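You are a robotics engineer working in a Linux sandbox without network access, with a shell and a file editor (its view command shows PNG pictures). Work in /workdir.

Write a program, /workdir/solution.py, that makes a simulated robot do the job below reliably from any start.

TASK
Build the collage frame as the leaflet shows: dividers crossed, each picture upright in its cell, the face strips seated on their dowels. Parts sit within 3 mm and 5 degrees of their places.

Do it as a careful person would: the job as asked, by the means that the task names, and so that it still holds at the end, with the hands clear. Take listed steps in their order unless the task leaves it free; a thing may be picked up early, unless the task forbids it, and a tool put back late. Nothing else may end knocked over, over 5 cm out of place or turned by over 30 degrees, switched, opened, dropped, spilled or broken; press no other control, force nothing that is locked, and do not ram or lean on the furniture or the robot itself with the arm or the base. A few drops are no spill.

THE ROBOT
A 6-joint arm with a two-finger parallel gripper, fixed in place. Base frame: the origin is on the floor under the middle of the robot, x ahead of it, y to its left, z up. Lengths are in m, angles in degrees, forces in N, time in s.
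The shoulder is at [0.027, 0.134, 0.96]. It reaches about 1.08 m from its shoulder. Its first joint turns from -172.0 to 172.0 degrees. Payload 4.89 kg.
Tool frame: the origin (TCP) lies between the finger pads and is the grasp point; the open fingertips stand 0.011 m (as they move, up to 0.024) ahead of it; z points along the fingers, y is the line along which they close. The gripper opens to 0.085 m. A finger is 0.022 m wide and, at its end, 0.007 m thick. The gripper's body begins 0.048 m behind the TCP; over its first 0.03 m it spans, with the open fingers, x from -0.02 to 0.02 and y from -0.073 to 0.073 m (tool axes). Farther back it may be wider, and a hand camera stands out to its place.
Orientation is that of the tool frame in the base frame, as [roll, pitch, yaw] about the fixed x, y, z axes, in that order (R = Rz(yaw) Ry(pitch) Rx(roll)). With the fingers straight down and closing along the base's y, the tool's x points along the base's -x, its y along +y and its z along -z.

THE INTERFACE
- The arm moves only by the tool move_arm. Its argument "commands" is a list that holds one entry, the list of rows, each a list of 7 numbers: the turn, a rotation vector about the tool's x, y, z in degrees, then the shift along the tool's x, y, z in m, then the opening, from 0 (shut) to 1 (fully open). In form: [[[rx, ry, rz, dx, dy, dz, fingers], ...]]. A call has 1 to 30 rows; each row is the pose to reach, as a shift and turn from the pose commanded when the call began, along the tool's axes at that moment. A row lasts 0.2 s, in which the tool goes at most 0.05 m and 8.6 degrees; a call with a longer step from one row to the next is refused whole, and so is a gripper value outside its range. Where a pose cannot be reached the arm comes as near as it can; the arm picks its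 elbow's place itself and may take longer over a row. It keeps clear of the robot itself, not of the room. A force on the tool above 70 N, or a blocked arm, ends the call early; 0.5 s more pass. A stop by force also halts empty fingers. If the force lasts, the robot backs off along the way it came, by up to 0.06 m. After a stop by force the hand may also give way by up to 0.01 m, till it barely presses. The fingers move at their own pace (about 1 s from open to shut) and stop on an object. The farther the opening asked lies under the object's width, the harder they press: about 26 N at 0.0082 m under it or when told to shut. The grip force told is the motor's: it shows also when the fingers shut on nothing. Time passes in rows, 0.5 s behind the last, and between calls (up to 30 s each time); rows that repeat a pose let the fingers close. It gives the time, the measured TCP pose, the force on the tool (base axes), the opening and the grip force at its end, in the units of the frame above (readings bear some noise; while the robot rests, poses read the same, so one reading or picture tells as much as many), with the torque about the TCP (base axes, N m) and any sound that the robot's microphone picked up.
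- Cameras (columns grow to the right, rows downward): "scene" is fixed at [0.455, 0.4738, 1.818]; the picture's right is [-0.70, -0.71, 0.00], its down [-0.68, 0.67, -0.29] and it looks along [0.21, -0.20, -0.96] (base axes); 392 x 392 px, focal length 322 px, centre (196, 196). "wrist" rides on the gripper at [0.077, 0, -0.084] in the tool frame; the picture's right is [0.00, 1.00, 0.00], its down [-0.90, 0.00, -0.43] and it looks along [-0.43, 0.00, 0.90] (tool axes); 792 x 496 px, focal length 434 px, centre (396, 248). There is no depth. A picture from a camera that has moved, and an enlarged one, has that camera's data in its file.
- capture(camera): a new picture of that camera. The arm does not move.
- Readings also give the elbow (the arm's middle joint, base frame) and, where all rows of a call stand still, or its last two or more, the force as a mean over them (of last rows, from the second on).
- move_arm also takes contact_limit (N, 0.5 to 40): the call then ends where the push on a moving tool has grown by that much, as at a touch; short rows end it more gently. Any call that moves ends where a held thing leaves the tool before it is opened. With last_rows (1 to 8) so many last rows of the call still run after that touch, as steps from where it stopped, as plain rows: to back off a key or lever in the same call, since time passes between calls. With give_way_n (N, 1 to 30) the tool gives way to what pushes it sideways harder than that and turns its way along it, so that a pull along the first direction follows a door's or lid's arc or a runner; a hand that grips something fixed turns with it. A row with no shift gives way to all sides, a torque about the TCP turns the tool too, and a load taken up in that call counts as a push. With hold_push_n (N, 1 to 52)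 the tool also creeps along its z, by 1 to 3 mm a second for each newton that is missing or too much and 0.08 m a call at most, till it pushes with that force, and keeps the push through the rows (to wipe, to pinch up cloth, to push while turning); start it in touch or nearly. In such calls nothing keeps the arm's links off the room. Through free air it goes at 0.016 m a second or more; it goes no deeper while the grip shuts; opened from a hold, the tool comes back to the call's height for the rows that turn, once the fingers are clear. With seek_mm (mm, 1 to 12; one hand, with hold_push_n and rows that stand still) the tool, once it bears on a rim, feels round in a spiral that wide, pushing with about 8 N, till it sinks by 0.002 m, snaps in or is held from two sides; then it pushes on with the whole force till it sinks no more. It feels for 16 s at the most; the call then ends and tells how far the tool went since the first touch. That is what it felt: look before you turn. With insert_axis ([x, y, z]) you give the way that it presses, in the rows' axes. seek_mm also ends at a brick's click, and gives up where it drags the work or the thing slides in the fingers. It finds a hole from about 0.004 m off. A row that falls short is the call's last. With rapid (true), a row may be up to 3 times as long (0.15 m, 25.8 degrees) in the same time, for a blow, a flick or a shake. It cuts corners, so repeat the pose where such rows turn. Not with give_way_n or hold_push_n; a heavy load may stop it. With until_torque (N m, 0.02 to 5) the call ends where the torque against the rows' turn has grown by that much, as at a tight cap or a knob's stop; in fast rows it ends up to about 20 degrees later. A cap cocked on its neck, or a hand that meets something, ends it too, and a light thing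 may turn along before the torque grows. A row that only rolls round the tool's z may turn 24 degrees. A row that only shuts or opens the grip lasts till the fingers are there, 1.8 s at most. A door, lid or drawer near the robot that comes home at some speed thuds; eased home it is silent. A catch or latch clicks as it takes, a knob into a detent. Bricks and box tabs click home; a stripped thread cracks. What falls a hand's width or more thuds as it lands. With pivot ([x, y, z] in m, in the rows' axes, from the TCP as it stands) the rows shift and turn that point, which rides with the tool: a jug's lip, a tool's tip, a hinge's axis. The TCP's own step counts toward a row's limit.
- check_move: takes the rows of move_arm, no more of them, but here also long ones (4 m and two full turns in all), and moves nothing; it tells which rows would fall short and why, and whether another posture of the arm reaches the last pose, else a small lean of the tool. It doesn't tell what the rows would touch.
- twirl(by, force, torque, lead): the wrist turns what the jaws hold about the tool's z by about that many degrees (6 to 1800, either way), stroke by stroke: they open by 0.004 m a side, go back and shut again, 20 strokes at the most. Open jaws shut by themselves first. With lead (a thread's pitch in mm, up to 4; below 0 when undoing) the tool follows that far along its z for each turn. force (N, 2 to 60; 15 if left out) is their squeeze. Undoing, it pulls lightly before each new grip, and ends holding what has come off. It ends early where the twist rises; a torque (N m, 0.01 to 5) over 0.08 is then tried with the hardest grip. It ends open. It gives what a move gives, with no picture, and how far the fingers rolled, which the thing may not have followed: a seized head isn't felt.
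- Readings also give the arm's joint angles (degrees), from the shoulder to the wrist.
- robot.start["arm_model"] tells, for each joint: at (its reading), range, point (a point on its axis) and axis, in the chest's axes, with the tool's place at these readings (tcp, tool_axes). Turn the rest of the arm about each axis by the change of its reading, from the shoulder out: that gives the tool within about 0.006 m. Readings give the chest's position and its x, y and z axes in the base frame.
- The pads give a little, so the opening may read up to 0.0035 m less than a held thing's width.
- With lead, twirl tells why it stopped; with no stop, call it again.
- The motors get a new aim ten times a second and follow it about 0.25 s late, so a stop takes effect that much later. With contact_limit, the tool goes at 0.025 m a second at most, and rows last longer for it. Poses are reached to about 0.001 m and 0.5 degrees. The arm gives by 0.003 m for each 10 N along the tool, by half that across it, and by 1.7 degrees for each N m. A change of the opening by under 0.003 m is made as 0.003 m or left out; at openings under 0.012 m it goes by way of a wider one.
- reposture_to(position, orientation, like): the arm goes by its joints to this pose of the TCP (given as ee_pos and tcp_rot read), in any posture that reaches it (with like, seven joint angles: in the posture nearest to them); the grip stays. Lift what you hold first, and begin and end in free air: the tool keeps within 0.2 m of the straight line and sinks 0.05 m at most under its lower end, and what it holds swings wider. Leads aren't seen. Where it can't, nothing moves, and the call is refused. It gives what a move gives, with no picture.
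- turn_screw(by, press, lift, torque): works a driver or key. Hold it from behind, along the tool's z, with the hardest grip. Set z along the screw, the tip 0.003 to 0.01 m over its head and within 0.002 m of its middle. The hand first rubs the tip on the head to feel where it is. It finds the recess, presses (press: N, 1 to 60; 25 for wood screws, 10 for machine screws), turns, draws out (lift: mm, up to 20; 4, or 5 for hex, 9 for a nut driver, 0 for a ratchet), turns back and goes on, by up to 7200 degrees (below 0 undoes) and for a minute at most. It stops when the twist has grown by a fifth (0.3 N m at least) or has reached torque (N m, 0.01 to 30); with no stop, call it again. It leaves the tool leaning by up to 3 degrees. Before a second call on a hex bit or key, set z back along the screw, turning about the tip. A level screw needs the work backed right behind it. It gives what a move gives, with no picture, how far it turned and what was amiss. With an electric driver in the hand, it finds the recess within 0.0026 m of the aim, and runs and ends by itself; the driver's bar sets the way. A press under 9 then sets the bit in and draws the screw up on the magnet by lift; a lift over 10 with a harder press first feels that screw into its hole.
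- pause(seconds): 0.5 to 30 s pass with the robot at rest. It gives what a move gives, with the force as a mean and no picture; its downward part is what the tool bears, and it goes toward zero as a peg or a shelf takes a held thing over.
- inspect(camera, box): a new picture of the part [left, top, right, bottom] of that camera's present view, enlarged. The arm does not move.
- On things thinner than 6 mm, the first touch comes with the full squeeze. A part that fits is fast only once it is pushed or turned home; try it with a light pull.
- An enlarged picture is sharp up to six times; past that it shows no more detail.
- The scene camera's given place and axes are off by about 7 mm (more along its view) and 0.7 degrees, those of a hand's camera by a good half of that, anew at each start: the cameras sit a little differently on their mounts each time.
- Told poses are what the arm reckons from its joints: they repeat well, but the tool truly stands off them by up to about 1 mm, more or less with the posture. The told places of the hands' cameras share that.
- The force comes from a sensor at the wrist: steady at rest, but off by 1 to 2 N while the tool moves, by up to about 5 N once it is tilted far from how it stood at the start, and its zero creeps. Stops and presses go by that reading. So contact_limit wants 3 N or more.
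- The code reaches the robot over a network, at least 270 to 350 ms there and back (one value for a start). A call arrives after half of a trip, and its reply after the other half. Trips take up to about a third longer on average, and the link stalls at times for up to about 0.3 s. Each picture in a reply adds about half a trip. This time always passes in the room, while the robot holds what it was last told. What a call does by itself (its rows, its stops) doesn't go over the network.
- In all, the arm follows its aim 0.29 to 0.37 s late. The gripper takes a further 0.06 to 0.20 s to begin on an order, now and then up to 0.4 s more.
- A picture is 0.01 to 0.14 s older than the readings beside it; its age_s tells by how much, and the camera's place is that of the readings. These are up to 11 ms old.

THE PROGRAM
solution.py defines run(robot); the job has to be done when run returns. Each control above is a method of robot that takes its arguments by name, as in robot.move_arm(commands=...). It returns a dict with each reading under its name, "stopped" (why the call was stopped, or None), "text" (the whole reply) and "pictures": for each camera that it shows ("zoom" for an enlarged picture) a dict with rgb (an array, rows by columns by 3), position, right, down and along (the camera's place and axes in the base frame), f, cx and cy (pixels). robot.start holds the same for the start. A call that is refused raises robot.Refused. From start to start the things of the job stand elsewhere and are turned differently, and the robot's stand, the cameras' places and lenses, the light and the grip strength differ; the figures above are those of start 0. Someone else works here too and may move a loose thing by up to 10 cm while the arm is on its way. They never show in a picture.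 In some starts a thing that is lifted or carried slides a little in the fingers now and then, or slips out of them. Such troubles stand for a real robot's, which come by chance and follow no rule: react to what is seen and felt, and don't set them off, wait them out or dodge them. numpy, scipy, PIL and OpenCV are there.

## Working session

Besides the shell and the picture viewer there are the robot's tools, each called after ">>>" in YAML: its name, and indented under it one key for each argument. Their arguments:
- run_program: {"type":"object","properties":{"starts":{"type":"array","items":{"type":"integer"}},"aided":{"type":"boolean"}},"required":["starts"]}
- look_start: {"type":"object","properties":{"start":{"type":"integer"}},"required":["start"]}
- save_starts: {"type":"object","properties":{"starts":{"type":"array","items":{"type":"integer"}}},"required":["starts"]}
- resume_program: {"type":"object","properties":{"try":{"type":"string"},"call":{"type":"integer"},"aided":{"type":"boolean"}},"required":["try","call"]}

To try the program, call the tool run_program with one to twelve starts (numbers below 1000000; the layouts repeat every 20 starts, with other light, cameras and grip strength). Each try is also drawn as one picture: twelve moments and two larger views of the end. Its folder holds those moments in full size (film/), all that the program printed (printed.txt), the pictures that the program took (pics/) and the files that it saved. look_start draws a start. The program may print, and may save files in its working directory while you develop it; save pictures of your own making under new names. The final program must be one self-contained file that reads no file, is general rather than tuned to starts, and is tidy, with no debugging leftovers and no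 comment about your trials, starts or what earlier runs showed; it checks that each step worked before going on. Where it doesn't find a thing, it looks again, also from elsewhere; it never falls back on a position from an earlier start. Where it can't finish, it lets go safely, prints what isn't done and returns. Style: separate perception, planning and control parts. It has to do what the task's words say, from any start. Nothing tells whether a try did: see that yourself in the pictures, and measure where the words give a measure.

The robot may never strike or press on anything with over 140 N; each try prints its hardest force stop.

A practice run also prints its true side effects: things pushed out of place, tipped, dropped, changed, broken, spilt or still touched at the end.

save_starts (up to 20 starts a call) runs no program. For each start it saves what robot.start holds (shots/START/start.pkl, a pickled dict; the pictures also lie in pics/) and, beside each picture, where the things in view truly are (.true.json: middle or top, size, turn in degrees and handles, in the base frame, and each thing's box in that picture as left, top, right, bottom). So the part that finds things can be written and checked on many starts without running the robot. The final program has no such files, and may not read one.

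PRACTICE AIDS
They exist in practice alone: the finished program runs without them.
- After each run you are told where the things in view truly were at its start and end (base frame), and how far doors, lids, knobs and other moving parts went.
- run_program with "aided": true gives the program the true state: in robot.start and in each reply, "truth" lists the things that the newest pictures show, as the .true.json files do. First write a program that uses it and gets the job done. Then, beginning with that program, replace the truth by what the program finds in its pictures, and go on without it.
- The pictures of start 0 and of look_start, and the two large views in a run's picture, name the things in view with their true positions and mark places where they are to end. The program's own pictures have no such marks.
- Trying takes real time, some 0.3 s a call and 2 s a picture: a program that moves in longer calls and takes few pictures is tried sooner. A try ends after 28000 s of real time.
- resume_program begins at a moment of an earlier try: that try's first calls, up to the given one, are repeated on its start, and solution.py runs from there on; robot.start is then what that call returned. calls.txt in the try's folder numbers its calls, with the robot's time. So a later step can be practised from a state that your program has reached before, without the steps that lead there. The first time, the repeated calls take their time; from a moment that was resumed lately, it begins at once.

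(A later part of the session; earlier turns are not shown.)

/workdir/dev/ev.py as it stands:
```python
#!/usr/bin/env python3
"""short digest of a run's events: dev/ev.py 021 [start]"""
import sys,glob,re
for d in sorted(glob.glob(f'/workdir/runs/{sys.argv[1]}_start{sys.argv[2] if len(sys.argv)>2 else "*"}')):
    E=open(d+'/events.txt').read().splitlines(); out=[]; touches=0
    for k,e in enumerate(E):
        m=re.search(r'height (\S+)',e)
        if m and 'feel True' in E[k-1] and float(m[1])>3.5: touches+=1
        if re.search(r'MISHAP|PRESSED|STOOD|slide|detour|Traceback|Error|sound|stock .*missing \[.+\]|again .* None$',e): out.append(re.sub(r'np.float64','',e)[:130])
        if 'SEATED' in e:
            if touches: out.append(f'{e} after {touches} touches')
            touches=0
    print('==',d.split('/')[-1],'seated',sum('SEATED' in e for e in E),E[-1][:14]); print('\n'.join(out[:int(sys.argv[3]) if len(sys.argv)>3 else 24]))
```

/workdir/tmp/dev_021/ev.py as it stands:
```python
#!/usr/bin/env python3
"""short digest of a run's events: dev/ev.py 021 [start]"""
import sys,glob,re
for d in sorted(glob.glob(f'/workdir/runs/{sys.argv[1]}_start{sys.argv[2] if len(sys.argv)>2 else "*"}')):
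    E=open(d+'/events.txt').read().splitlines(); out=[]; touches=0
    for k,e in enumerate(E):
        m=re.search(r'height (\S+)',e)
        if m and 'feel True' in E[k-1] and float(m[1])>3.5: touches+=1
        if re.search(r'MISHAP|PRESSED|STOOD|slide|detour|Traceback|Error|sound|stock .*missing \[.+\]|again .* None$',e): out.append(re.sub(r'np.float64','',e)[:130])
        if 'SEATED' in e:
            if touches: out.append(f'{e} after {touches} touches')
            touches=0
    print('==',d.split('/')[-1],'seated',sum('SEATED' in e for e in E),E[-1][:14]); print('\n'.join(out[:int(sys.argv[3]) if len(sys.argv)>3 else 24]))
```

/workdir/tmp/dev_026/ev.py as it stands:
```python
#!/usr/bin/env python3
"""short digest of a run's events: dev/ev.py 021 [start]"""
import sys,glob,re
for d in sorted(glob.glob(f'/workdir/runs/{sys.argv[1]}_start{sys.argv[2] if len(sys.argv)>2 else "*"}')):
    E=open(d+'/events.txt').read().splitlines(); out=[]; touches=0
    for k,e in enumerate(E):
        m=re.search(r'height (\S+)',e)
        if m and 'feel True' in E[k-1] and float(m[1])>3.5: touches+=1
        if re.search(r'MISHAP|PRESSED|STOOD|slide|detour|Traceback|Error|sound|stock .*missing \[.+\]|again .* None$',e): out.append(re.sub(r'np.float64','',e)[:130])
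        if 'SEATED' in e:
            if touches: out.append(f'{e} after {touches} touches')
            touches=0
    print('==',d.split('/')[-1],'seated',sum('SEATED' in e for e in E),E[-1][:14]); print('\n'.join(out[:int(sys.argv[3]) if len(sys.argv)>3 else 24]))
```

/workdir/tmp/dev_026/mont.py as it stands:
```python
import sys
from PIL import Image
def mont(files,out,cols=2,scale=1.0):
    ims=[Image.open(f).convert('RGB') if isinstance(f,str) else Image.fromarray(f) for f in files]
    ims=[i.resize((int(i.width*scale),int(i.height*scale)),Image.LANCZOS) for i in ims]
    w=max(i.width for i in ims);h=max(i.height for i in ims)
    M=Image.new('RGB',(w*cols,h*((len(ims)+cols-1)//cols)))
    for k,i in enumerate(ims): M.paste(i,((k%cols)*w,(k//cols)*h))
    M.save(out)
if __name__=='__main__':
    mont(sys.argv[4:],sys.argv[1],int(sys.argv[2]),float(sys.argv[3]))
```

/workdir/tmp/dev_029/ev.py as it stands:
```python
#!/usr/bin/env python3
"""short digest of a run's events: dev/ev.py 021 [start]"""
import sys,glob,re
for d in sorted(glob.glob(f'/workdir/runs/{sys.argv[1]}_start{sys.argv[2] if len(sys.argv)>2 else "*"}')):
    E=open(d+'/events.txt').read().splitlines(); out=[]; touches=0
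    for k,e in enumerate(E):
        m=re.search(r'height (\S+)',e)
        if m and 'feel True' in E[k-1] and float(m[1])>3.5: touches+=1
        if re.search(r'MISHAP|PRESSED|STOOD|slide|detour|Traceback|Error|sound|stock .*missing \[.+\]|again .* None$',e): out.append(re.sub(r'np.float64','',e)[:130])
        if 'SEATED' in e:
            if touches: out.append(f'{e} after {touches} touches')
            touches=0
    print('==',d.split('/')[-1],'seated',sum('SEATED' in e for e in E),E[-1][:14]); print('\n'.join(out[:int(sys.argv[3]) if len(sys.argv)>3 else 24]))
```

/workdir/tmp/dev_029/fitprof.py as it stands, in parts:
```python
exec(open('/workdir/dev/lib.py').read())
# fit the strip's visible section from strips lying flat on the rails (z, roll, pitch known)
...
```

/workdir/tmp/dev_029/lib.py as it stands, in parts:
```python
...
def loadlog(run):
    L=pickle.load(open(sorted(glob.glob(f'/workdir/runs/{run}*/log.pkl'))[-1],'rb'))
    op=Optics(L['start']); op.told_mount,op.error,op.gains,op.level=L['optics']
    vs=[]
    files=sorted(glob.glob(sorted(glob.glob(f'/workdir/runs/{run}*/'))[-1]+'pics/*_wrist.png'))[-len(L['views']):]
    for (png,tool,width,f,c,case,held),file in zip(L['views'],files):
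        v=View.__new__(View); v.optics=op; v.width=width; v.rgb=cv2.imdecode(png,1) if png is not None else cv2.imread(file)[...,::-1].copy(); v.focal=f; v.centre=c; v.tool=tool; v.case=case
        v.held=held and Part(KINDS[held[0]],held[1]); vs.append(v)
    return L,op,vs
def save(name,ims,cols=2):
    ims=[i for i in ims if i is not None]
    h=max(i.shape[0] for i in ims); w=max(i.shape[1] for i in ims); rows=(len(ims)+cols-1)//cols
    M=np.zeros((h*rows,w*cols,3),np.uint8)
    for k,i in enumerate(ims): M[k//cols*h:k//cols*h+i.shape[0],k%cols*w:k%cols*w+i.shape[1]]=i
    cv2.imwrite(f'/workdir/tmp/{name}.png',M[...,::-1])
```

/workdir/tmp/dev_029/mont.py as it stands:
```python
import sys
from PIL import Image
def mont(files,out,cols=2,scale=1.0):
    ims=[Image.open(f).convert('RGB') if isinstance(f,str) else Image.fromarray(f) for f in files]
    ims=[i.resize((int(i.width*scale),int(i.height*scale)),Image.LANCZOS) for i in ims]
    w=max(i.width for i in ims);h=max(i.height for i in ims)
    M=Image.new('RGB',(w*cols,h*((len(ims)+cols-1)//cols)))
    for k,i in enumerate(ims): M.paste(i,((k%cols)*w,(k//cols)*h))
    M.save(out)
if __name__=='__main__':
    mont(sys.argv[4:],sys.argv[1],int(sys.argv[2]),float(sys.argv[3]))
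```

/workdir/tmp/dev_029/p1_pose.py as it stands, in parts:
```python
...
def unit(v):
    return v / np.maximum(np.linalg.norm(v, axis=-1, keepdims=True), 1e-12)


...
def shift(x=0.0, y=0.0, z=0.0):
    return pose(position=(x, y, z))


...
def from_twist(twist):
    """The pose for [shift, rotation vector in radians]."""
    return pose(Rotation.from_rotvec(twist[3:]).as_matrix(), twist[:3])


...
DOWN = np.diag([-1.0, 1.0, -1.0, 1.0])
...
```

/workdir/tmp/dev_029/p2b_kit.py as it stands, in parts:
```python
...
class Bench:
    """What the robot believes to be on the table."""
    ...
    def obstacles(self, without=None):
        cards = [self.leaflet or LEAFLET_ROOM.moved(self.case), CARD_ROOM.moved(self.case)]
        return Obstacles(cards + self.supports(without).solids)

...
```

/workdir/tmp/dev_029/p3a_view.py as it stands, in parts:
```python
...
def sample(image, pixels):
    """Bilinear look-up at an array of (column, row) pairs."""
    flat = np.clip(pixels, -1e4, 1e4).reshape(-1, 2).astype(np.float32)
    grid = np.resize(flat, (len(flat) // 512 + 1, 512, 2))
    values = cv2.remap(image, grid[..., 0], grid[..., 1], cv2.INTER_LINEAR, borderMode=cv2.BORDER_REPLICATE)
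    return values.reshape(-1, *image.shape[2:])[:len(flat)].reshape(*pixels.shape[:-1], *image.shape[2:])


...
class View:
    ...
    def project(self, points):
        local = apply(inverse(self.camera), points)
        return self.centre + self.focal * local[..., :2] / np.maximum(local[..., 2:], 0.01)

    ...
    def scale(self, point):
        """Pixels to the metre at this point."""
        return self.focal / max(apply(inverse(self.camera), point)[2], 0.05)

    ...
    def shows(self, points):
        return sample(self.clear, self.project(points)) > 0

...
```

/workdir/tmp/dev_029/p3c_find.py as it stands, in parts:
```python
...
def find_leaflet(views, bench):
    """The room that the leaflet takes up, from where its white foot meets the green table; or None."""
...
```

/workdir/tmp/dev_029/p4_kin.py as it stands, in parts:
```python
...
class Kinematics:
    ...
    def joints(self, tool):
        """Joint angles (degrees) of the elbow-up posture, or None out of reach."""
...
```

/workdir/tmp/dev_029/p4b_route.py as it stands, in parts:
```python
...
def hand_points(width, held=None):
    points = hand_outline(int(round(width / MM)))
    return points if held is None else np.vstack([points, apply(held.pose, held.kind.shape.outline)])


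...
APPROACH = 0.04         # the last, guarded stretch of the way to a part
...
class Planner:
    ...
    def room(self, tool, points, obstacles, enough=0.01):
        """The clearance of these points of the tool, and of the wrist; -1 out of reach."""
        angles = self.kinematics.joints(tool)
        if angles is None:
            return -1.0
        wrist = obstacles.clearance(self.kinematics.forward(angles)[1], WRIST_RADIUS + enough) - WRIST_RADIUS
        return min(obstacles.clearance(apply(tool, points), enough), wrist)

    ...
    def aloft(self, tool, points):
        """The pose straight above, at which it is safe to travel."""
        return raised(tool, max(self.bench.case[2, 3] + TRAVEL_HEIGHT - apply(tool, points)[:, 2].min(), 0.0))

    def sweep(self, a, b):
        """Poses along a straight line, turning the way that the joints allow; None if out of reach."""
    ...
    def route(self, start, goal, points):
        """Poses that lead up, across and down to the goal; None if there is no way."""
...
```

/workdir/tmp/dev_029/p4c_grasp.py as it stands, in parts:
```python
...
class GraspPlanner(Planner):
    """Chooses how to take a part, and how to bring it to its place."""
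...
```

>>> run_program:
  starts: [54,57,63,56,60,70,73,79]
  aided: true

```text
start 54: the program ran to its end; ended at 1109 s after 505 calls; force stops 0; side effects: none; picture: runs/030_start54/film.png
truly, at the start (base frame, m): long divider middle [0.525, 0.168, 0.756], turned -90.0 degrees; long divider middle [0.485, 0.168, 0.756], turned -90.0 degrees; short divider middle [0.515, 0.448, 0.756], turned -90.0 degrees; short divider middle [0.468, 0.461, 0.756], turned -67.0 degrees; picture block middle [0.468, -0.035, 0.758], turned -128.0 degrees; picture block middle [0.719, -0.054, 0.758], turned -22.0 degrees; picture block middle [0.721, -0.139, 0.758], turned 165.0 degrees; picture block middle [0.709, -0.251, 0.758], turned 178.0 degrees; picture block middle [0.802, -0.132, 0.757], turned -59.0 degrees; picture block middle [0.63, -0.022, 0.758], turned -90.0 degrees; picture block middle [0.792, -0.242, 0.758], turned -90.0 degrees; picture block middle [0.565, -0.027, 0.758], turned -111.0 degrees; picture block middle [0.581, -0.128, 0.758], turned 115.0 degrees; long face strip middle [0.665, 0.356, 0.764], turned 0.0 degrees; short face strip middle [0.665, 0.424, 0.764], turned 0.0 degrees; long face strip middle [0.665, 0.56, 0.764], turned 0.0 degrees
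truly, at the end (base frame, m): long divider middle [0.641, 0.168, 0.762], turned -90.0 degrees; long divider middle [0.69, 0.168, 0.762], turned -90.0 degrees; short divider middle [0.665, 0.199, 0.762], turned 180.0 degrees; short divider middle [0.665, 0.137, 0.762], turned 180.0 degrees; picture block middle [0.714, 0.23, 0.764], turned -90.0 degrees; picture block middle [0.715, 0.168, 0.764], turned -90.0 degrees; picture block middle [0.715, 0.107, 0.764], turned -90.0 degrees; picture block middle [0.666, 0.23, 0.764], turned -90.0 degrees; picture block middle [0.665, 0.169, 0.764], turned -90.0 degrees; picture block middle [0.666, 0.107, 0.764], turned -90.0 degrees; picture block middle [0.615, 0.23, 0.764], turned -90.0 degrees; picture block middle [0.617, 0.169, 0.764], turned -90.0 degrees; picture block middle [0.616, 0.107, 0.764], turned -90.0 degrees; long face strip middle [0.752, 0.168, 0.773], turned 90.0 degrees; short face strip middle [0.666, 0.063, 0.773], turned 0.0 degrees; long face strip middle [0.578, 0.168, 0.773], turned -90.0 degrees
The frame is built.
filled 17 mishaps 0 real 960

start 57: the program ran to its end; ended at 1308 s after 565 calls; force stops 0; side effects: none; picture: runs/030_start57/film.png
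truly, at the start (base frame, m): long divider middle [0.53, -0.163, 0.756], turned -2.0 degrees; long divider middle [0.485, 0.068, 0.756], turned -90.0 degrees; short divider middle [0.515, 0.348, 0.756], turned -90.0 degrees; short divider middle [0.48, 0.348, 0.756], turned -90.0 degrees; picture block middle [0.55, -0.354, 0.758], turned -156.0 degrees; picture block middle [0.809, -0.302, 0.755], turned -71.0 degrees; picture block middle [0.596, -0.108, 0.758], turned 18.0 degrees; picture block middle [0.663, -0.335, 0.758], turned -69.0 degrees; picture block middle [0.458, -0.243, 0.756], turned 86.0 degrees; picture block middle [0.711, -0.108, 0.758], turned 139.0 degrees; picture block middle [0.794, -0.191, 0.758], turned 144.0 degrees; picture block middle [0.519, -0.11, 0.758], turned 80.0 degrees; picture block middle [0.711, -0.229, 0.758], turned -174.0 degrees; long face strip middle [0.665, 0.256, 0.764], turned 0.0 degrees; short face strip middle [0.665, 0.324, 0.764], turned 0.0 degrees; long face strip middle [0.665, 0.46, 0.764], turned 0.0 degrees
truly, at the end (base frame, m): long divider middle [0.69, 0.068, 0.762], turned -90.0 degrees; long divider middle [0.64, 0.068, 0.762], turned -90.0 degrees; short divider middle [0.665, 0.038, 0.762], turned -180.0 degrees; short divider middle [0.665, 0.099, 0.762], turned 180.0 degrees; picture block middle [0.714, 0.13, 0.764], turned -90.0 degrees; picture block middle [0.715, 0.068, 0.764], turned -90.0 degrees; picture block middle [0.715, 0.006, 0.764], turned -90.0 degrees; picture block middle [0.665, 0.129, 0.764], turned -90.0 degrees; picture block middle [0.665, 0.069, 0.764], turned -90.0 degrees; picture block middle [0.666, 0.008, 0.764], turned -90.0 degrees; picture block middle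 [0.616, 0.129, 0.764], turned -90.0 degrees; picture block middle [0.616, 0.069, 0.764], turned -90.0 degrees; picture block middle [0.616, 0.007, 0.764], turned -90.0 degrees; long face strip middle [0.578, 0.068, 0.773], turned -90.0 degrees; short face strip middle [0.665, 0.173, 0.773], turned -180.0 degrees; long face strip middle [0.752, 0.068, 0.773], turned 90.0 degrees
blue picture: the part slipped out of the fingers
short face strip: the part slipped out of the fingers
The frame is built.
filled 17 mishaps 2 real 1078

start 63: the program ran to its end; ended at 1248 s after 557 calls; force stops 0; side effects: none; picture: runs/030_start63/film.png
truly, at the start (base frame, m): long divider middle [0.475, 0.068, 0.756], turned -90.0 degrees; long divider middle [0.435, 0.068, 0.756], turned -90.0 degrees; short divider middle [0.465, 0.348, 0.756], turned -90.0 degrees; short divider middle [0.434, 0.453, 0.756], turned -95.0 degrees; picture block middle [0.739, -0.23, 0.758], turned 68.0 degrees; picture block middle [0.728, -0.132, 0.758], turned -66.0 degrees; picture block middle [0.468, -0.07, 0.758], turned -11.0 degrees; picture block middle [0.621, -0.306, 0.758], turned -171.0 degrees; picture block middle [0.408, -0.147, 0.756], turned 173.0 degrees; picture block middle [0.553, -0.105, 0.758], turned 102.0 degrees; picture block middle [0.708, -0.316, 0.758], turned 36.0 degrees; picture block middle [0.406, -0.279, 0.756], turned -173.0 degrees; picture block middle [0.58, -0.217, 0.758], turned -90.0 degrees; long face strip middle [0.615, 0.256, 0.764], turned 0.0 degrees; short face strip middle [0.615, 0.324, 0.764], turned 0.0 degrees; long face strip middle [0.669, 0.522, 0.755], turned 177.0 degrees
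truly, at the end (base frame, m): long divider middle [0.591, 0.068, 0.762], turned -90.0 degrees; long divider middle [0.64, 0.067, 0.762], turned -90.0 degrees; short divider middle [0.615, 0.037, 0.762], turned 180.0 degrees; short divider middle [0.615, 0.098, 0.762], turned 180.0 degrees; picture block middle [0.665, 0.13, 0.764], turned -90.0 degrees; picture block middle [0.664, 0.068, 0.764], turned -90.0 degrees; picture block middle [0.665, 0.006, 0.764], turned -90.0 degrees; picture block middle [0.616, 0.129, 0.764], turned -90.0 degrees; picture block middle [0.615, 0.068, 0.764], turned -90.0 degrees; picture block middle [0.615, 0.006, 0.764], turned -90.0 degrees; picture block middle [0.566, 0.129, 0.764], turned -89.0 degrees; picture block middle [0.567, 0.068, 0.764], turned -90.0 degrees; picture block middle [0.566, 0.007, 0.764], turned -90.0 degrees; long face strip middle [0.702, 0.067, 0.773], turned 90.0 degrees; short face strip middle [0.615, -0.038, 0.773], turned 0.0 degrees; long face strip middle [0.528, 0.068, 0.773], turned -90.0 degrees
The frame is built.
filled 17 mishaps 0 real 1042

start 56: the program ran to its end; ended at 1357 s after 601 calls; force stops 0; side effects: none; picture: runs/030_start56/film.png
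truly, at the start (base frame, m): long divider middle [0.575, 0.218, 0.756], turned -90.0 degrees; long divider middle [0.494, 0.256, 0.746], turned 77.0 degrees; short divider middle [0.565, 0.498, 0.756], turned -90.0 degrees; short divider middle [0.5, 0.434, 0.748], turned 70.0 degrees; picture block middle [0.6, -0.08, 0.758], turned -31.0 degrees; picture block middle [0.82, 0.02, 0.758], turned -3.0 degrees; picture block middle [0.857, -0.059, 0.756], turned -123.0 degrees; picture block middle [0.7, -0.219, 0.757], turned 109.0 degrees; picture block middle [0.508, -0.034, 0.756], turned -62.0 degrees; picture block middle [0.735, 0.052, 0.758], turned -166.0 degrees; picture block middle [0.686, -0.082, 0.758], turned 80.0 degrees; picture block middle [0.505, 0.067, 0.756], turned 100.0 degrees; picture block middle [0.776, -0.165, 0.758], turned -76.0 degrees; long face strip middle [0.715, 0.406, 0.764], turned 0.0 degrees; short face strip middle [0.715, 0.474, 0.764], turned 0.0 degrees; long face strip middle [0.64, 0.628, 0.764], turned 10.0 degrees
truly, at the end (base frame, m): long divider middle [0.74, 0.218, 0.762], turned -90.0 degrees; long divider middle [0.69, 0.218, 0.762], turned 90.0 degrees; short divider middle [0.715, 0.187, 0.762], turned 180.0 degrees; short divider middle [0.715, 0.249, 0.762], turned 0.0 degrees; picture block middle [0.765, 0.279, 0.764], turned -90.0 degrees; picture block middle [0.765, 0.218, 0.764], turned -90.0 degrees; picture block middle [0.765, 0.157, 0.764], turned -90.0 degrees; picture block middle [0.715, 0.279, 0.764], turned -90.0 degrees; picture block middle [0.715, 0.218, 0.764], turned -90.0 degrees; picture block middle [0.714, 0.157, 0.764], turned -90.0 degrees; picture block middle [0.666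, 0.279, 0.764], turned -90.0 degrees; picture block middle [0.666, 0.218, 0.764], turned -90.0 degrees; picture block middle [0.666, 0.157, 0.764], turned -90.0 degrees; long face strip middle [0.802, 0.218, 0.773], turned 90.0 degrees; short face strip middle [0.715, 0.113, 0.773], turned 0.0 degrees; long face strip middle [0.628, 0.218, 0.773], turned -90.0 degrees
yellow picture: the yellow picture has moved
The frame is built.
filled 17 mishaps 1 real 1100

start 60: the program ran to its end; ended at 1110 s after 484 calls; force stops 0; side effects: none; picture: runs/030_start60/film.png
truly, at the start (base frame, m): long divider middle [0.575, 0.218, 0.756], turned -90.0 degrees; long divider middle [0.52, 0.299, 0.756], turned -110.0 degrees; short divider middle [0.532, 0.587, 0.756], turned 85.0 degrees; short divider middle [0.679, 0.645, 0.756], turned -2.0 degrees; picture block middle [0.672, -0.2, 0.758], turned -75.0 degrees; picture block middle [0.526, 0.05, 0.758], turned 19.0 degrees; picture block middle [0.585, -0.112, 0.758], turned 75.0 degrees; picture block middle [0.775, 0.046, 0.758], turned 178.0 degrees; picture block middle [0.583, -0.22, 0.756], turned -117.0 degrees; picture block middle [0.859, -0.155, 0.755], turned 178.0 degrees; picture block middle [0.746, -0.067, 0.758], turned -113.0 degrees; picture block middle [0.653, 0.01, 0.758], turned -49.0 degrees; picture block middle [0.854, -0.041, 0.756], turned -139.0 degrees; long face strip middle [0.715, 0.406, 0.764], turned 0.0 degrees; short face strip middle [0.715, 0.474, 0.764], turned 0.0 degrees; long face strip middle [0.715, 0.61, 0.764], turned 0.0 degrees
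truly, at the end (base frame, m): long divider middle [0.74, 0.218, 0.762], turned -90.0 degrees; long divider middle [0.69, 0.218, 0.762], turned 90.0 degrees; short divider middle [0.715, 0.187, 0.762], turned 0.0 degrees; short divider middle [0.715, 0.249, 0.762], turned 0.0 degrees; picture block middle [0.765, 0.28, 0.764], turned -90.0 degrees; picture block middle [0.765, 0.218, 0.764], turned -90.0 degrees; picture block middle [0.764, 0.157, 0.764], turned -90.0 degrees; picture block middle [0.714, 0.279, 0.764], turned -90.0 degrees; picture block middle [0.715, 0.217, 0.764], turned -90.0 degrees; picture block middle [0.715, 0.156, 0.764], turned -90.0 degrees; picture block middle [0.666, 0.28, 0.764], turned -90.0 degrees; picture block middle [0.666, 0.218, 0.764], turned -90.0 degrees; picture block middle [0.665, 0.156, 0.764], turned -90.0 degrees; long face strip middle [0.802, 0.218, 0.773], turned 90.0 degrees; short face strip middle [0.715, 0.113, 0.773], turned 0.0 degrees; long face strip middle [0.628, 0.218, 0.773], turned -90.0 degrees
The frame is built.
filled 17 mishaps 0 real 914

start 70: the program ran to its end; ended at 1347 s after 612 calls; force stops 0; side effects: none; picture: runs/030_start70/film.png
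truly, at the start (base frame, m): long divider middle [0.525, 0.168, 0.756], turned -90.0 degrees; long divider middle [0.485, 0.168, 0.756], turned -90.0 degrees; short divider middle [0.515, 0.448, 0.756], turned -90.0 degrees; short divider middle [0.552, 0.317, 0.756], turned 173.0 degrees; picture block middle [0.575, -0.278, 0.754], turned -173.0 degrees; picture block middle [0.638, -0.05, 0.758], turned -7.0 degrees; picture block middle [0.556, -0.057, 0.758], turned -154.0 degrees; picture block middle [0.642, -0.188, 0.758], turned -1.0 degrees; picture block middle [0.47, -0.264, 0.758], turned 33.0 degrees; picture block middle [0.474, 0.017, 0.758], turned 1.0 degrees; picture block middle [0.81, -0.26, 0.755], turned -32.0 degrees; picture block middle [0.775, -0.028, 0.758], turned -175.0 degrees; picture block middle [0.57, -0.188, 0.758], turned -178.0 degrees; long face strip middle [0.665, 0.356, 0.764], turned 0.0 degrees; short face strip middle [0.665, 0.424, 0.764], turned 0.0 degrees; long face strip middle [0.619, 0.602, 0.759], turned -168.0 degrees
truly, at the end (base frame, m): long divider middle [0.641, 0.168, 0.762], turned -90.0 degrees; long divider middle [0.69, 0.168, 0.762], turned -90.0 degrees; short divider middle [0.665, 0.199, 0.762], turned 180.0 degrees; short divider middle [0.665, 0.138, 0.762], turned -180.0 degrees; picture block middle [0.715, 0.229, 0.764], turned -90.0 degrees; picture block middle [0.715, 0.168, 0.764], turned -90.0 degrees; picture block middle [0.714, 0.107, 0.764], turned -90.0 degrees; picture block middle [0.665, 0.23, 0.764], turned -90.0 degrees; picture block middle [0.665, 0.168, 0.764], turned -90.0 degrees; picture block middle [0.665, 0.107, 0.764], turned -90.0 degrees; picture block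 middle [0.616, 0.23, 0.764], turned -90.0 degrees; picture block middle [0.616, 0.167, 0.764], turned -90.0 degrees; picture block middle [0.616, 0.107, 0.764], turned -90.0 degrees; long face strip middle [0.752, 0.168, 0.773], turned 90.0 degrees; short face strip middle [0.665, 0.063, 0.773], turned 0.0 degrees; long face strip middle [0.578, 0.168, 0.773], turned -90.0 degrees
green picture: the green picture has moved
yellow picture: the part slipped out of the fingers
yellow picture: the part slipped out of the fingers
purple picture: the part slipped out of the fingers
long face strip: found no free way for the arm
The frame is built.
filled 17 mishaps 5 real 1070

start 73: the program ran to its end; ended at 1166 s after 529 calls; force stops 0; side effects: none; picture: runs/030_start73/film.png
truly, at the start (base frame, m): long divider middle [0.584, 0.171, 0.756], turned -103.0 degrees; long divider middle [0.624, -0.02, 0.756], turned 0.0 degrees; short divider middle [0.551, 0.46, 0.747], turned 89.0 degrees; short divider middle [0.58, 0.448, 0.756], turned -90.0 degrees; picture block middle [0.579, -0.169, 0.758], turned 85.0 degrees; picture block middle [0.783, -0.061, 0.758], turned 0.0 degrees; picture block middle [0.658, -0.106, 0.758], turned -36.0 degrees; picture block middle [0.889, -0.196, 0.758], turned -163.0 degrees; picture block middle [0.568, -0.249, 0.758], turned 156.0 degrees; picture block middle [0.574, -0.084, 0.758], turned 93.0 degrees; picture block middle [0.79, -0.137, 0.758], turned -146.0 degrees; picture block middle [0.901, -0.098, 0.757], turned 137.0 degrees; picture block middle [0.826, -0.271, 0.756], turned -169.0 degrees; long face strip middle [0.765, 0.356, 0.764], turned 0.0 degrees; short face strip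 middle [0.765, 0.424, 0.764], turned 0.0 degrees; long face strip middle [0.787, 0.579, 0.764], turned -171.0 degrees
truly, at the end (base frame, m): long divider middle [0.741, 0.168, 0.762], turned -90.0 degrees; long divider middle [0.79, 0.168, 0.762], turned 90.0 degrees; short divider middle [0.765, 0.137, 0.762], turned 0.0 degrees; short divider middle [0.765, 0.198, 0.762], turned 180.0 degrees; picture block middle [0.815, 0.229, 0.764], turned -90.0 degrees; picture block middle [0.815, 0.168, 0.764], turned -90.0 degrees; picture block middle [0.815, 0.107, 0.764], turned -90.0 degrees; picture block middle [0.766, 0.23, 0.764], turned -90.0 degrees; picture block middle [0.766, 0.167, 0.764], turned -90.0 degrees; picture block middle [0.766, 0.107, 0.764], turned -90.0 degrees; picture block middle [0.716, 0.229, 0.764], turned -91.0 degrees; picture block middle [0.716, 0.168, 0.764], turned -90.0 degrees; picture block middle [0.717, 0.107, 0.764], turned -90.0 degrees; long face strip middle [0.678, 0.168, 0.773], turned -90.0 degrees; short face strip middle [0.765, 0.063, 0.773], turned 0.0 degrees; long face strip middle [0.852, 0.168, 0.773], turned 90.0 degrees
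The frame is built.
filled 17 mishaps 0 real 964

start 79: the program ran to its end; ended at 1528 s after 685 calls; force stops 0; side effects: none; picture: runs/030_start79/film.png
truly, at the start (base frame, m): long divider middle [0.542, 0.075, 0.756], turned 94.0 degrees; long divider middle [0.485, 0.118, 0.756], turned -90.0 degrees; short divider middle [0.515, 0.398, 0.756], turned -90.0 degrees; short divider middle [0.48, 0.398, 0.756], turned -90.0 degrees; picture block middle [0.777, -0.321, 0.756], turned -142.0 degrees; picture block middle [0.536, -0.094, 0.758], turned 154.0 degrees; picture block middle [0.719, -0.052, 0.758], turned 159.0 degrees; picture block middle [0.806, -0.225, 0.755], turned 86.0 degrees; picture block middle [0.515, -0.321, 0.756], turned 5.0 degrees; picture block middle [0.469, -0.248, 0.758], turned 13.0 degrees; picture block middle [0.645, -0.248, 0.758], turned -149.0 degrees; picture block middle [0.64, -0.075, 0.758], turned -11.0 degrees; picture block middle [0.744, -0.145, 0.758], turned -176.0 degrees; long face strip middle [0.665, 0.306, 0.764], turned 0.0 degrees; short face strip middle [0.765, 0.381, 0.759], turned 5.0 degrees; long face strip middle [0.665, 0.51, 0.764], turned 0.0 degrees
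truly, at the end (base frame, m): long divider middle [0.641, 0.118, 0.762], turned 90.0 degrees; long divider middle [0.691, 0.118, 0.762], turned -90.0 degrees; short divider middle [0.666, 0.148, 0.762], turned 180.0 degrees; short divider middle [0.666, 0.087, 0.762], turned 180.0 degrees; picture block middle [0.716, 0.179, 0.764], turned -90.0 degrees; picture block middle [0.715, 0.118, 0.764], turned -90.0 degrees; picture block middle [0.715, 0.056, 0.764], turned -90.0 degrees; picture block middle [0.666, 0.18, 0.764], turned -90.0 degrees; picture block middle [0.666, 0.118, 0.764], turned -90.0 degrees; picture block middle [0.666, 0.057, 0.764], turned -90.0 degrees; picture block middle [0.617, 0.18, 0.764], turned -90.0 degrees; picture block middle [0.617, 0.118, 0.764], turned -90.0 degrees; picture block middle [0.617, 0.057, 0.764], turned -90.0 degrees; long face strip middle [0.753, 0.118, 0.773], turned 90.0 degrees; short face strip middle [0.665, 0.013, 0.773], turned 0.0 degrees; long face strip middle [0.578, 0.118, 0.773], turned -90.0 degrees
purple picture: the purple picture has moved
The frame is built.
filled 17 mishaps 1 real 1281
```

```bash
cd /workdir; for s in 54 57 63 56 60 70 73 79; do python3 dev/ev.py 030 $s 18; done | grep -v PRESSED | cut -c1-120; grep -B7 -A3 "no free way" runs/030_start70/events.txt | cut -c1-180
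python3 - <<'E'
import cv2,glob,numpy as np
ims=[]
for s in (54,57,63,56,60,70,73,79):
    f=sorted(glob.glob(f'/workdir/runs/030_start{s}/pics/*_wrist.png'))[-1]; ims.append(cv2.resize(cv2.imread(f),None,fx=.45,fy=.45,interpolation=cv2.INTER_AREA))
cv2.imwrite('/workdir/tmp/a.png',np.vstack([np.hstack(ims[:4]),np.hstack(ims[4:])]))
E
```

```text
== 030_start54 seated 17 [501 1098s] SE
[136 308s] SEATED short divider after 1 touches
== 030_start57 seated 17 [561 1297s] SE
[163 384s] SEATED short divider after 3 touches
[202 472s] MISHAP the part slipped out of the fingers
[525 1206s] MISHAP the part slipped out of the fingers
== 030_start63 seated 17 [553 1239s] SE
[174 392s] SEATED short divider after 1 touches
[501 1108s] SEATED short face strip after 1 touches
[506 1119s]  detour ((0.0), [0.0, 356.0, 7.12, 0.0, 37.42, 176.07])
[521 1158s]  again long face strip [144, 145] None
== 030_start56 seated 17 [597 1347s] SE
[79 183s]  detour ((2.0), [0.0, 61.0, 2.0, -90.0, -0.0, -0.0])
[115 274s]  STOOD
[183 428s] SEATED short divider after 1 touches
[188 438s]  detour ((3.0), [0.0, 61.0, 2.0, -90.0, -0.0, -0.0])
[223 527s]  STOOD
[340 780s] MISHAP the yellow picture has moved
[352 805s]  again yellow picture [90, 91, 89, 92] None
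== 030_start60 seated 17 [480 1098s] SE

== 030_start70 seated 17 [608 1338s] SE
[45 80s] stock 15 missing ['purple picture', 'pink picture']
[111 255s] SEATED long divider after 1 touches
[224 504s] MISHAP the green picture has moved
[236 526s]  again green picture [69, 71, 70, 68] None
[236 526s] stock 10 missing ['purple picture']
[272 607s] MISHAP the part slipped out of the fingers
[297 658s] MISHAP the part slipped out of the fingers
[396 870s] MISHAP the part slipped out of the fingers
[442 968s] SEATED purple picture after 1 touches
[572 1258s] MISHAP found no free way for the arm
== 030_start73 seated 17 [525 1155s] SE
[45 81s] stock 16 missing ['short divider']
== 030_start79 seated 17 [681 1517s] SE
[122 282s] SEATED long divider after 5 touches
[219 506s] SEATED long divider after 6 touches
[308 701s] SEATED short divider after 3 touches
[475 1066s] MISHAP the purple picture has moved
[487 1087s]  again purple picture [112, 110, 111, 109] None
[560 1235s]   height 1.7
[567 1249s]   case v164 [-0.06, 0.09, -0.05, -0.01, -0.01, 0.01]
[567 1249s]   seat v164 q0.70 [0.06, -0.11, 0.41, -0.91, 0.07, -0.08] TRUE none
[567 1249s]   height 0.8
[567 1249s] SEATED short face strip
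[572 1258s]  again long face strip [166, 167] ('long face strip', 0.81, [-46.39, 436.82, -7.48, 1.49, -52.01, -159.63], 'TRUE d[-0.1, -3.3, -2.2] dyaw 0.2 tilt 39/35.9')
[572 1258s] PICK long face strip cost 1.5 open 44 [59.26, 0.0, 20.29, 0.0, 0.0, 180.0]
[572 1258s] MISHAP found no free way for the arm
[584 1280s]   case v168 None
[584 1280s]  again long face strip [170, 168, 169, 171] ('long face strip', 1.06, [-46.47, 436.6, -6.03, 1.47, -53.82, -158.96], 'TRUE d[-0.0, -3.1, -3.7] dyaw 0.2 tilt 39/37.2')
[584 1280s] stock 1 missing []
```

View /workdir/tmp/a.png

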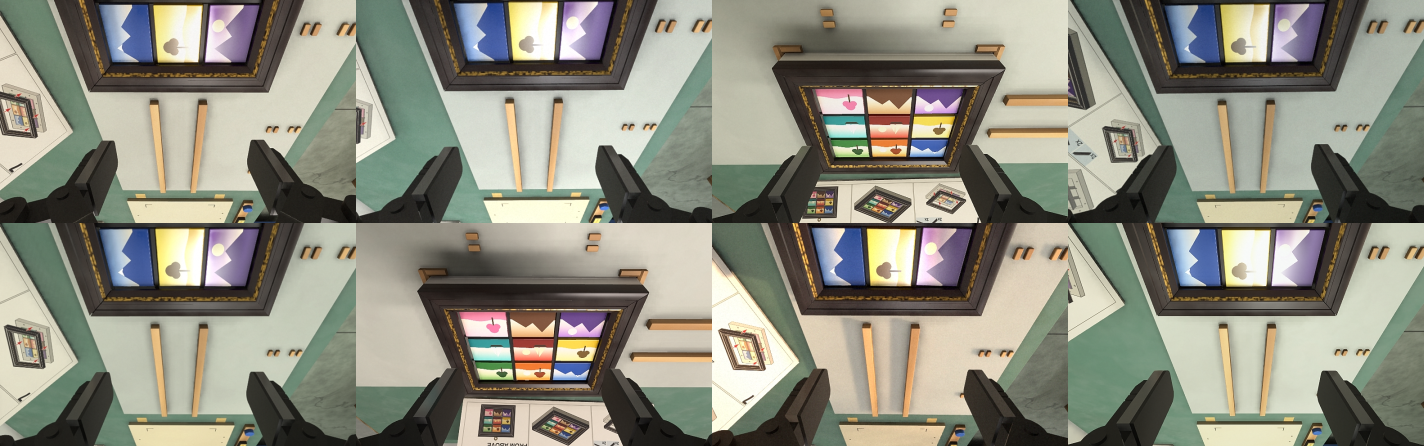

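```bash
cd /workdir && cat > tmp/t_panel.py <<'E'
exec(open('/workdir/dev/lib.py').read())
ims=[]
for r in sorted(glob.glob('/workdir/runs/02[689]_*')+glob.glob('/workdir/runs/030_*')):
    if not os.path.exists(r+'/log.pkl'): continue
    L,op,vs=loadlog(os.path.basename(r)); b=Bench(vs[21].case); lf=find_leaflet(vs[1:22],b); C=lf.corners
    yy=unit(C[4]-C[0]); xx=np.cross(yy,Z); o=(C[0]+C[4])/2+.006*xx; up=xx*np.sin(np.radians(27))+Z*np.cos(np.radians(27))
    u,w=np.meshgrid(np.linspace(-.085,-.195,200),np.linspace(.085,.005,146)); P=o+u[...,None]*yy+w[...,None]*up
    v=max(vs[:60],key=lambda v:v.shows(P[::10,::10]).mean()**8*v.scale(P[70,100])*(unit(v.eye-P[70,100])@np.cross(up,yy)))
    im=sample(v.rgb,v.project(P)).copy(); cv2.putText(im,r.split('start')[1],(2,14),0,.5,(255,0,0),1); ims.append(im)
save('a',ims,7)
E
python3 tmp/t_panel.py; w(){ awk -F'[][ ]' "\$2>=$2 && \$2<=$3" runs/$1/events.txt | grep -v "case v\|levelled\|feel" | cut -c1-185; }; w 030_start79 50 220 | sed 's/\[.*\] w4.. at//' | cut -c1-130
```

```text
[50 118s]  again long divider [22, 23] ('long divider', 0.97, [-179.8, -0.21, -12.27, -0.15, -0.24, 90.06], 'TRUE d[-0.7, -0.5, 0.
[50 118s] PICK long divider cost 0.0 open 16 [19.8, 0.0, 21.48, 0.0, 0.0, 180.0]
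[53 126s]   lying v24 q0.87 [0.37, -0.02, -0.01, 0.02, -0.03, -0.03]
[57 134s]   held v25 q0.89 [-0.78, 0.23, -0.0, -0.0, 0.0, 0.0] w3.9 at [-179.6, -0.24, 12.32] TRUE d[-0.9, -0.5, 0.5] dyaw 0.0 til
[61 142s]   held v26 q0.89 [-0.01, 0.04, -0.0, -0.0, 0.0, 0.0] w3.9 at [36.3, 0.54, 16.5] TRUE d[-0.8, -1.3, 0.9] dyaw 0.0 tilt 0/
[65 154s]   line_up False [2.4, 1.8, 4.1, 0.7]
[66 157s]   height 6.3
[71 165s]   held v27 q0.89 [-0.01, -0.01, -0.0, 0.0, 0.0, 0.0] w3.9 at [36.22, -0.75, 16.6] TRUE d[-0.7, -0.3, 0.8] dyaw -0.1 tilt
[74 174s]   line_up False [3.2, 3.0, 0.6]
[75 177s]   height 6.6
[80 185s]   held v28 q0.89 [0.05, 0.01, -0.0, -0.0, 0.0, 0.0] w3.9 at [36.53, -0.15, 16.9] TRUE d[-1.1, -0.6, -0.4] dyaw -0.2 tilt
[86 203s]   line_up False [2.1, 2.3, 2.1, 2.4, 1.6, 1.0]
[87 206s]   height 7.5
[92 214s]   held v29 q0.89 [0.0, -0.0, -0.0, 0.0, 0.0, 0.0] w3.9 at [37.02, -0.34, 16.1] TRUE d[-0.9, -0.7, 0.2] dyaw -0.5 tilt 0/
[93 217s]   line_up False [0.7]
[94 220s]   height 6.6
[99 228s]   held v30 q0.89 [-0.01, -0.01, -0.0, 0.0, 0.0, 0.0] w3.9 at [36.65, 0.06, 16.5] TRUE d[-0.5, -0.9, 0.9] dyaw -0.1 tilt 
[105 246s]   line_up False [3.7, 2.3, 1.7, 3.3, 3.2, 1.1]
[106 248s]   height 14.1
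[111 256s]   held v31 q0.88 [-0.16, 0.0, -0.0, -0.0, 0.0, 0.0] w3.9 at [36.83, -0.08, 16.4] TRUE d[-1.1, -1.0, 0.0] dyaw 0.0 tilt 
[114 265s]   line_up False [1.1, 2.4, 0.8]
[115 268s]   height 0.3
[122 282s]   seat v32 q0.73 [-0.11, 0.16, 0.15, 0.91, 0.14, 0.05] TRUE d[-0.8, -0.1, -0.1] dyaw 0.1 tilt 0/0.9
[122 282s]   height 0.4
[122 282s] SEATED long divider
[127 289s]  again long divider [34, 35] ('long divider', 0.97, [-123.18, -43.68, -12.26, -0.11, -0.06, 93.86], 'TRUE d[-0.7, -0.6,
[127 289s] PICK long divider cost 1.2 open 11 [19.8, 0.0, 21.48, 0.0, 0.0, 180.0]
[130 297s]   lying v36 q0.78 [-0.0, 0.05, -0.0, 0.02, -0.03, -0.04]
[134 305s]   held v37 q0.89 [-0.01, 0.3, -0.0, -0.0, 0.0, 0.0] w3.9 at [-122.81, -43.55, 12.76] TRUE d[-1.1, -0.7, -0.7] dyaw 0.2 
[138 312s]   held v38 q0.88 [-0.03, 0.01, -0.0, -0.0, 0.0, 0.0] w3.9 at [-12.72, 0.24, 16.67] TRUE d[-0.3, -0.3, 0.4] dyaw 0.2 til
[139 316s]   line_up False [1.0]
[140 318s]   height 7.6
[145 326s]   held v39 q0.89 [0.13, 0.05, -0.0, -0.0, 0.0, 0.0] w3.9 at [-12.38, 0.22, 16.27] TRUE d[-0.4, -0.3, 1.1] dyaw 0.2 tilt
[150 342s]   line_up False [1.3, 2.9, 1.5, 1.6, 1.0]
[151 344s]   height 7.3
[156 352s]   held v40 q0.89 [-0.0, 0.05, -0.0, -0.0, 0.0, 0.0] w3.9 at [-11.98, 0.34, 16.3] TRUE d[-1.1, -1.3, 0.2] dyaw 0.1 tilt 
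[166 383s]   line_up False [2.6, 2.2, 2.0, 1.3, 1.4, 3.1, 5.0, 2.7, 1.7, 1.0]
[167 385s]   height 13.8
[172 393s]   held v41 q0.89 [-0.11, -0.02, -0.0, 0.0, 0.0, 0.0] w3.9 at [-12.88, -0.42, 16.3] TRUE d[-1.4, -0.8, 1.1] dyaw 0.1 til
[176 405s]   line_up False [1.2, 2.2, 2.2, 0.6]
[177 408s]   height 8.0
[182 416s]   held v42 q0.88 [0.01, -0.11, -0.0, 0.0, 0.0, 0.0] w3.9 at [-12.49, 0.02, 16.2] TRUE d[-0.7, -1.0, 1.1] dyaw 0.1 tilt 
[186 428s]   line_up False [2.5, 1.7, 1.8, 1.2]
[187 431s]   height 6.0
[192 439s]   held v43 q0.89 [0.01, 0.17, -0.0, -0.0, -0.0, 0.0] w3.9 at [-12.19, 0.31, 16.7] TRUE d[-1.0, -0.4, 0.7] dyaw 0.1 tilt
[198 458s]   line_up False [1.5, 3.3, 2.1, 1.3, 1.3, 1.2]
[199 460s]   height 14.6
[204 467s]   held v44 q0.89 [-0.0, -0.14, -0.0, 0.0, 0.0, 0.0] w3.9 at [-13.29, 0.14, 16.9] TRUE d[-0.7, -0.1, 0.5] dyaw 0.3 tilt 
[211 489s]   line_up False [3.6, 2.5, 3.6, 1.6, 1.6, 1.4, 0.5]
[212 492s]   height 0.1
[219 506s]   seat v45 q0.65 [-0.06, 0.02, -0.2, 0.97, 0.12, -0.05] TRUE d[-0.4, -0.7, 0.7] dyaw 0.2 tilt 0/1.2
[219 506s]   height 0.0
[219 506s] SEATED long divider
```

View /workdir/tmp/a.png

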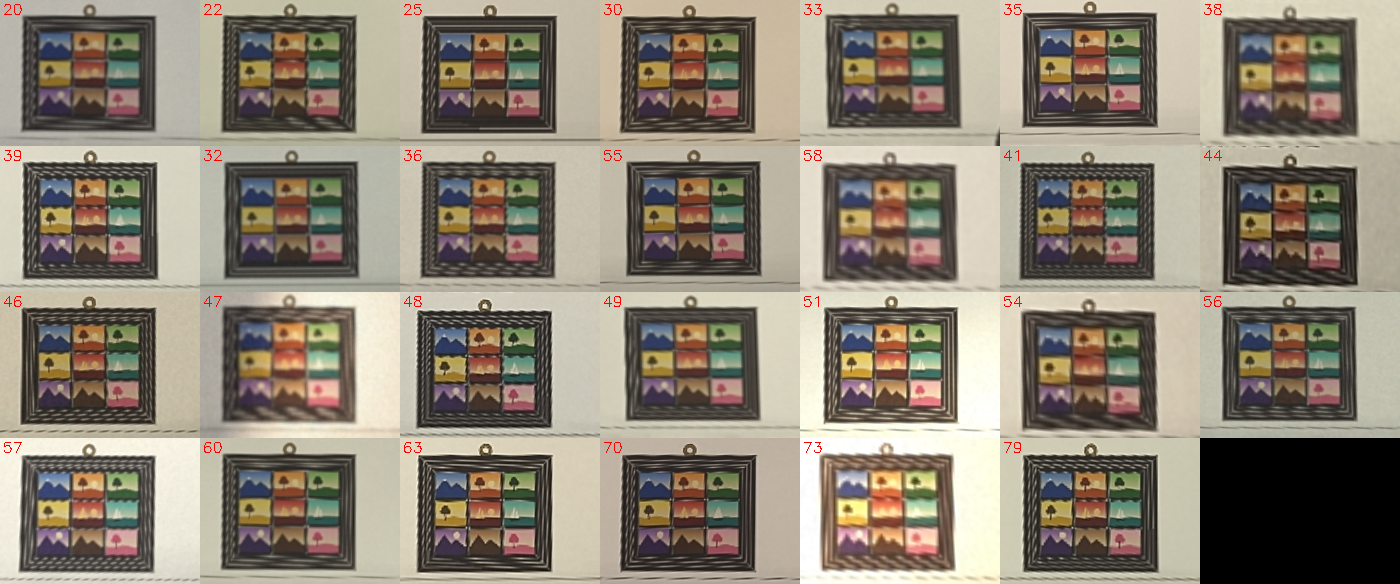

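```bash
cd /workdir && cat dev/p4_kin.py | sed -n 1,64p; cat > tmp/t_route.py <<'E'
exec(open('/workdir/dev/lib.py').read())
L,op,vs=loadlog('030_start70'); b=Bench(vs[167].case); b.leaflet=find_leaflet(vs[1:22],b)
pl=GraspPlanner(L['start'],op,b)
tw=lambda t: from_twist(np.r_[np.array(t[:3])*1e-3,np.radians(t[3:])])
p=b.case@tw([-46.39, 436.82, -7.48, 1.49, -52.01, -159.63]); hold=tw([59.26, 0.0, 20.29, 0.0, 0.0, 180.0])@DOWN
goal=p@hold@shift(z=-APPROACH); pts=hand_points(.085); start=vs[167].tool
up,over=pl.aloft(start,pts),pl.aloft(goal,pts); ob=b.obstacles()
for n,t in (('start',start),('up',up),('over',over),('goal',goal)): print(n,t[:3,3],pl.kinematics.joints(t),pl.room(t,pts,ob))
s=pl.sweep(up,over); print(s and [round(pl.room(t,pts,ob,.004),4) for t in s]); print(pl.route(start,goal,pts) is None)
E
python3 tmp/t_route.py
```

```text
# ======================================================================================
# Planning: reach, clearance, viewpoints and routes
# ======================================================================================

class Kinematics:
    """Closed-form kinematics of the arm, with its lengths taken from the robot's own model."""

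    def __init__(self, start):
        model = start["arm_model"]
        real = [0, 1, 3, 4, 5, 6]
        points = np.array(model["point"])[real] + start["chest position"]
        axes = np.array(model["axis"])[real]
        tcp = np.array(model["tcp"]) + start["chest position"]
        side = unit(axes[1])
        in_plane = points - np.outer((points - points[0]) @ side, side)
        self.base = points[0]
        self.offset = (points[5] - points[0]) @ side
        self.upper = np.linalg.norm(in_plane[2] - in_plane[1])
        self.fore = np.linalg.norm(in_plane[3] - in_plane[2])
        self.link = (points[5] - points[4]) @ -axes[4]
        self.hand = (tcp - points[4]) @ axes[5]
        self.limits = np.array(model["range"])[real] + [4.0, -4.0]
        self.limits[2, 0] = 14.0

    def joints(self, tool):
        """Joint angles (degrees) of the elbow-up posture, or None out of reach."""
        x, z = tool[:3, 0], tool[:3, 2]
        wrist = tool[:3, 3] - self.hand * z - self.base
        radius = np.hypot(wrist[0], wrist[1])
        if radius < self.offset + 0.12:
            return None
        pan = np.arctan2(wrist[1], wrist[0]) - np.arcsin(self.offset / radius)
        out, side = np.array([np.cos(pan), np.sin(pan), 0.0]), np.array([-np.sin(pan), np.cos(pan), 0.0])
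        if abs(z @ side) > 0.93:
            return None
        link = unit(np.cross(z, side))
        reach, height = (wrist - self.link * link) @ out, (wrist - self.link * link)[2]
        cosine = (reach ** 2 + height ** 2 - self.upper ** 2 - self.fore ** 2) / (2 * self.upper * self.fore)
        if abs(cosine) > 1.0:
            return None
        elbow = np.arccos(cosine)
        lift = np.arctan2(reach, height) - np.arctan2(self.fore * np.sin(elbow), self.upper + self.fore * cosine)
        bend = lift + elbow + np.arctan2(link[2], link @ out)
        roll = np.arctan2(-x @ np.cross(z, link), -x @ link)
        angles = np.degrees([pan, lift, elbow, bend, np.arccos(z @ side), roll])
        inside = np.all(angles >= self.limits[:, 0]) and np.all(angles <= self.limits[:, 1])
        return angles if inside else None

    def forward(self, angles):
        """The tool's pose, and the middles of the arm's bulky joints near the hand."""
        pan, lift, elbow, bend, swing, roll = np.radians(angles)
        out, side = np.array([np.cos(pan), np.sin(pan), 0.0]), np.array([-np.sin(pan), np.cos(pan), 0.0])
        forearm_end = (self.base + self.upper * (np.sin(lift) * out + np.cos(lift) * Z)
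                       + self.fore * (np.sin(lift + elbow) * out + np.cos(lift + elbow) * Z))
        rise = bend - lift - elbow
        link = np.cos(rise) * out + np.sin(rise) * Z
        z = np.cos(swing) * side + np.sin(swing) * np.cross(side, link)
        x = -np.cos(roll) * link - np.sin(roll) * np.cross(z, link)
        corner = forearm_end + self.offset * side
        wrist = corner + self.link * link
        tool = pose(np.column_stack([x, np.cross(z, x), z]), wrist + self.hand * z)
        return tool, np.array([forearm_end, (forearm_end + corner) / 2, corner, (corner + wrist) / 2, wrist])


start [0.6237 0.5846 0.8893] [ 31.8693  45.1649  67.1273 118.2025  74.4598 -69.2089] 0.009999999999999995
up [0.6237 0.5846 0.8893] [ 31.8693  45.1649  67.1273 118.2025  74.4598 -69.2089] 0.009999999999999995
over [0.5563 0.6283 0.8353] None -1.0
goal [0.5563 0.6283 0.813 ] [ 49.6731  76.3648  14.7663  65.3568 115.932   43.0239] 0.009999999999999995
None
True
```

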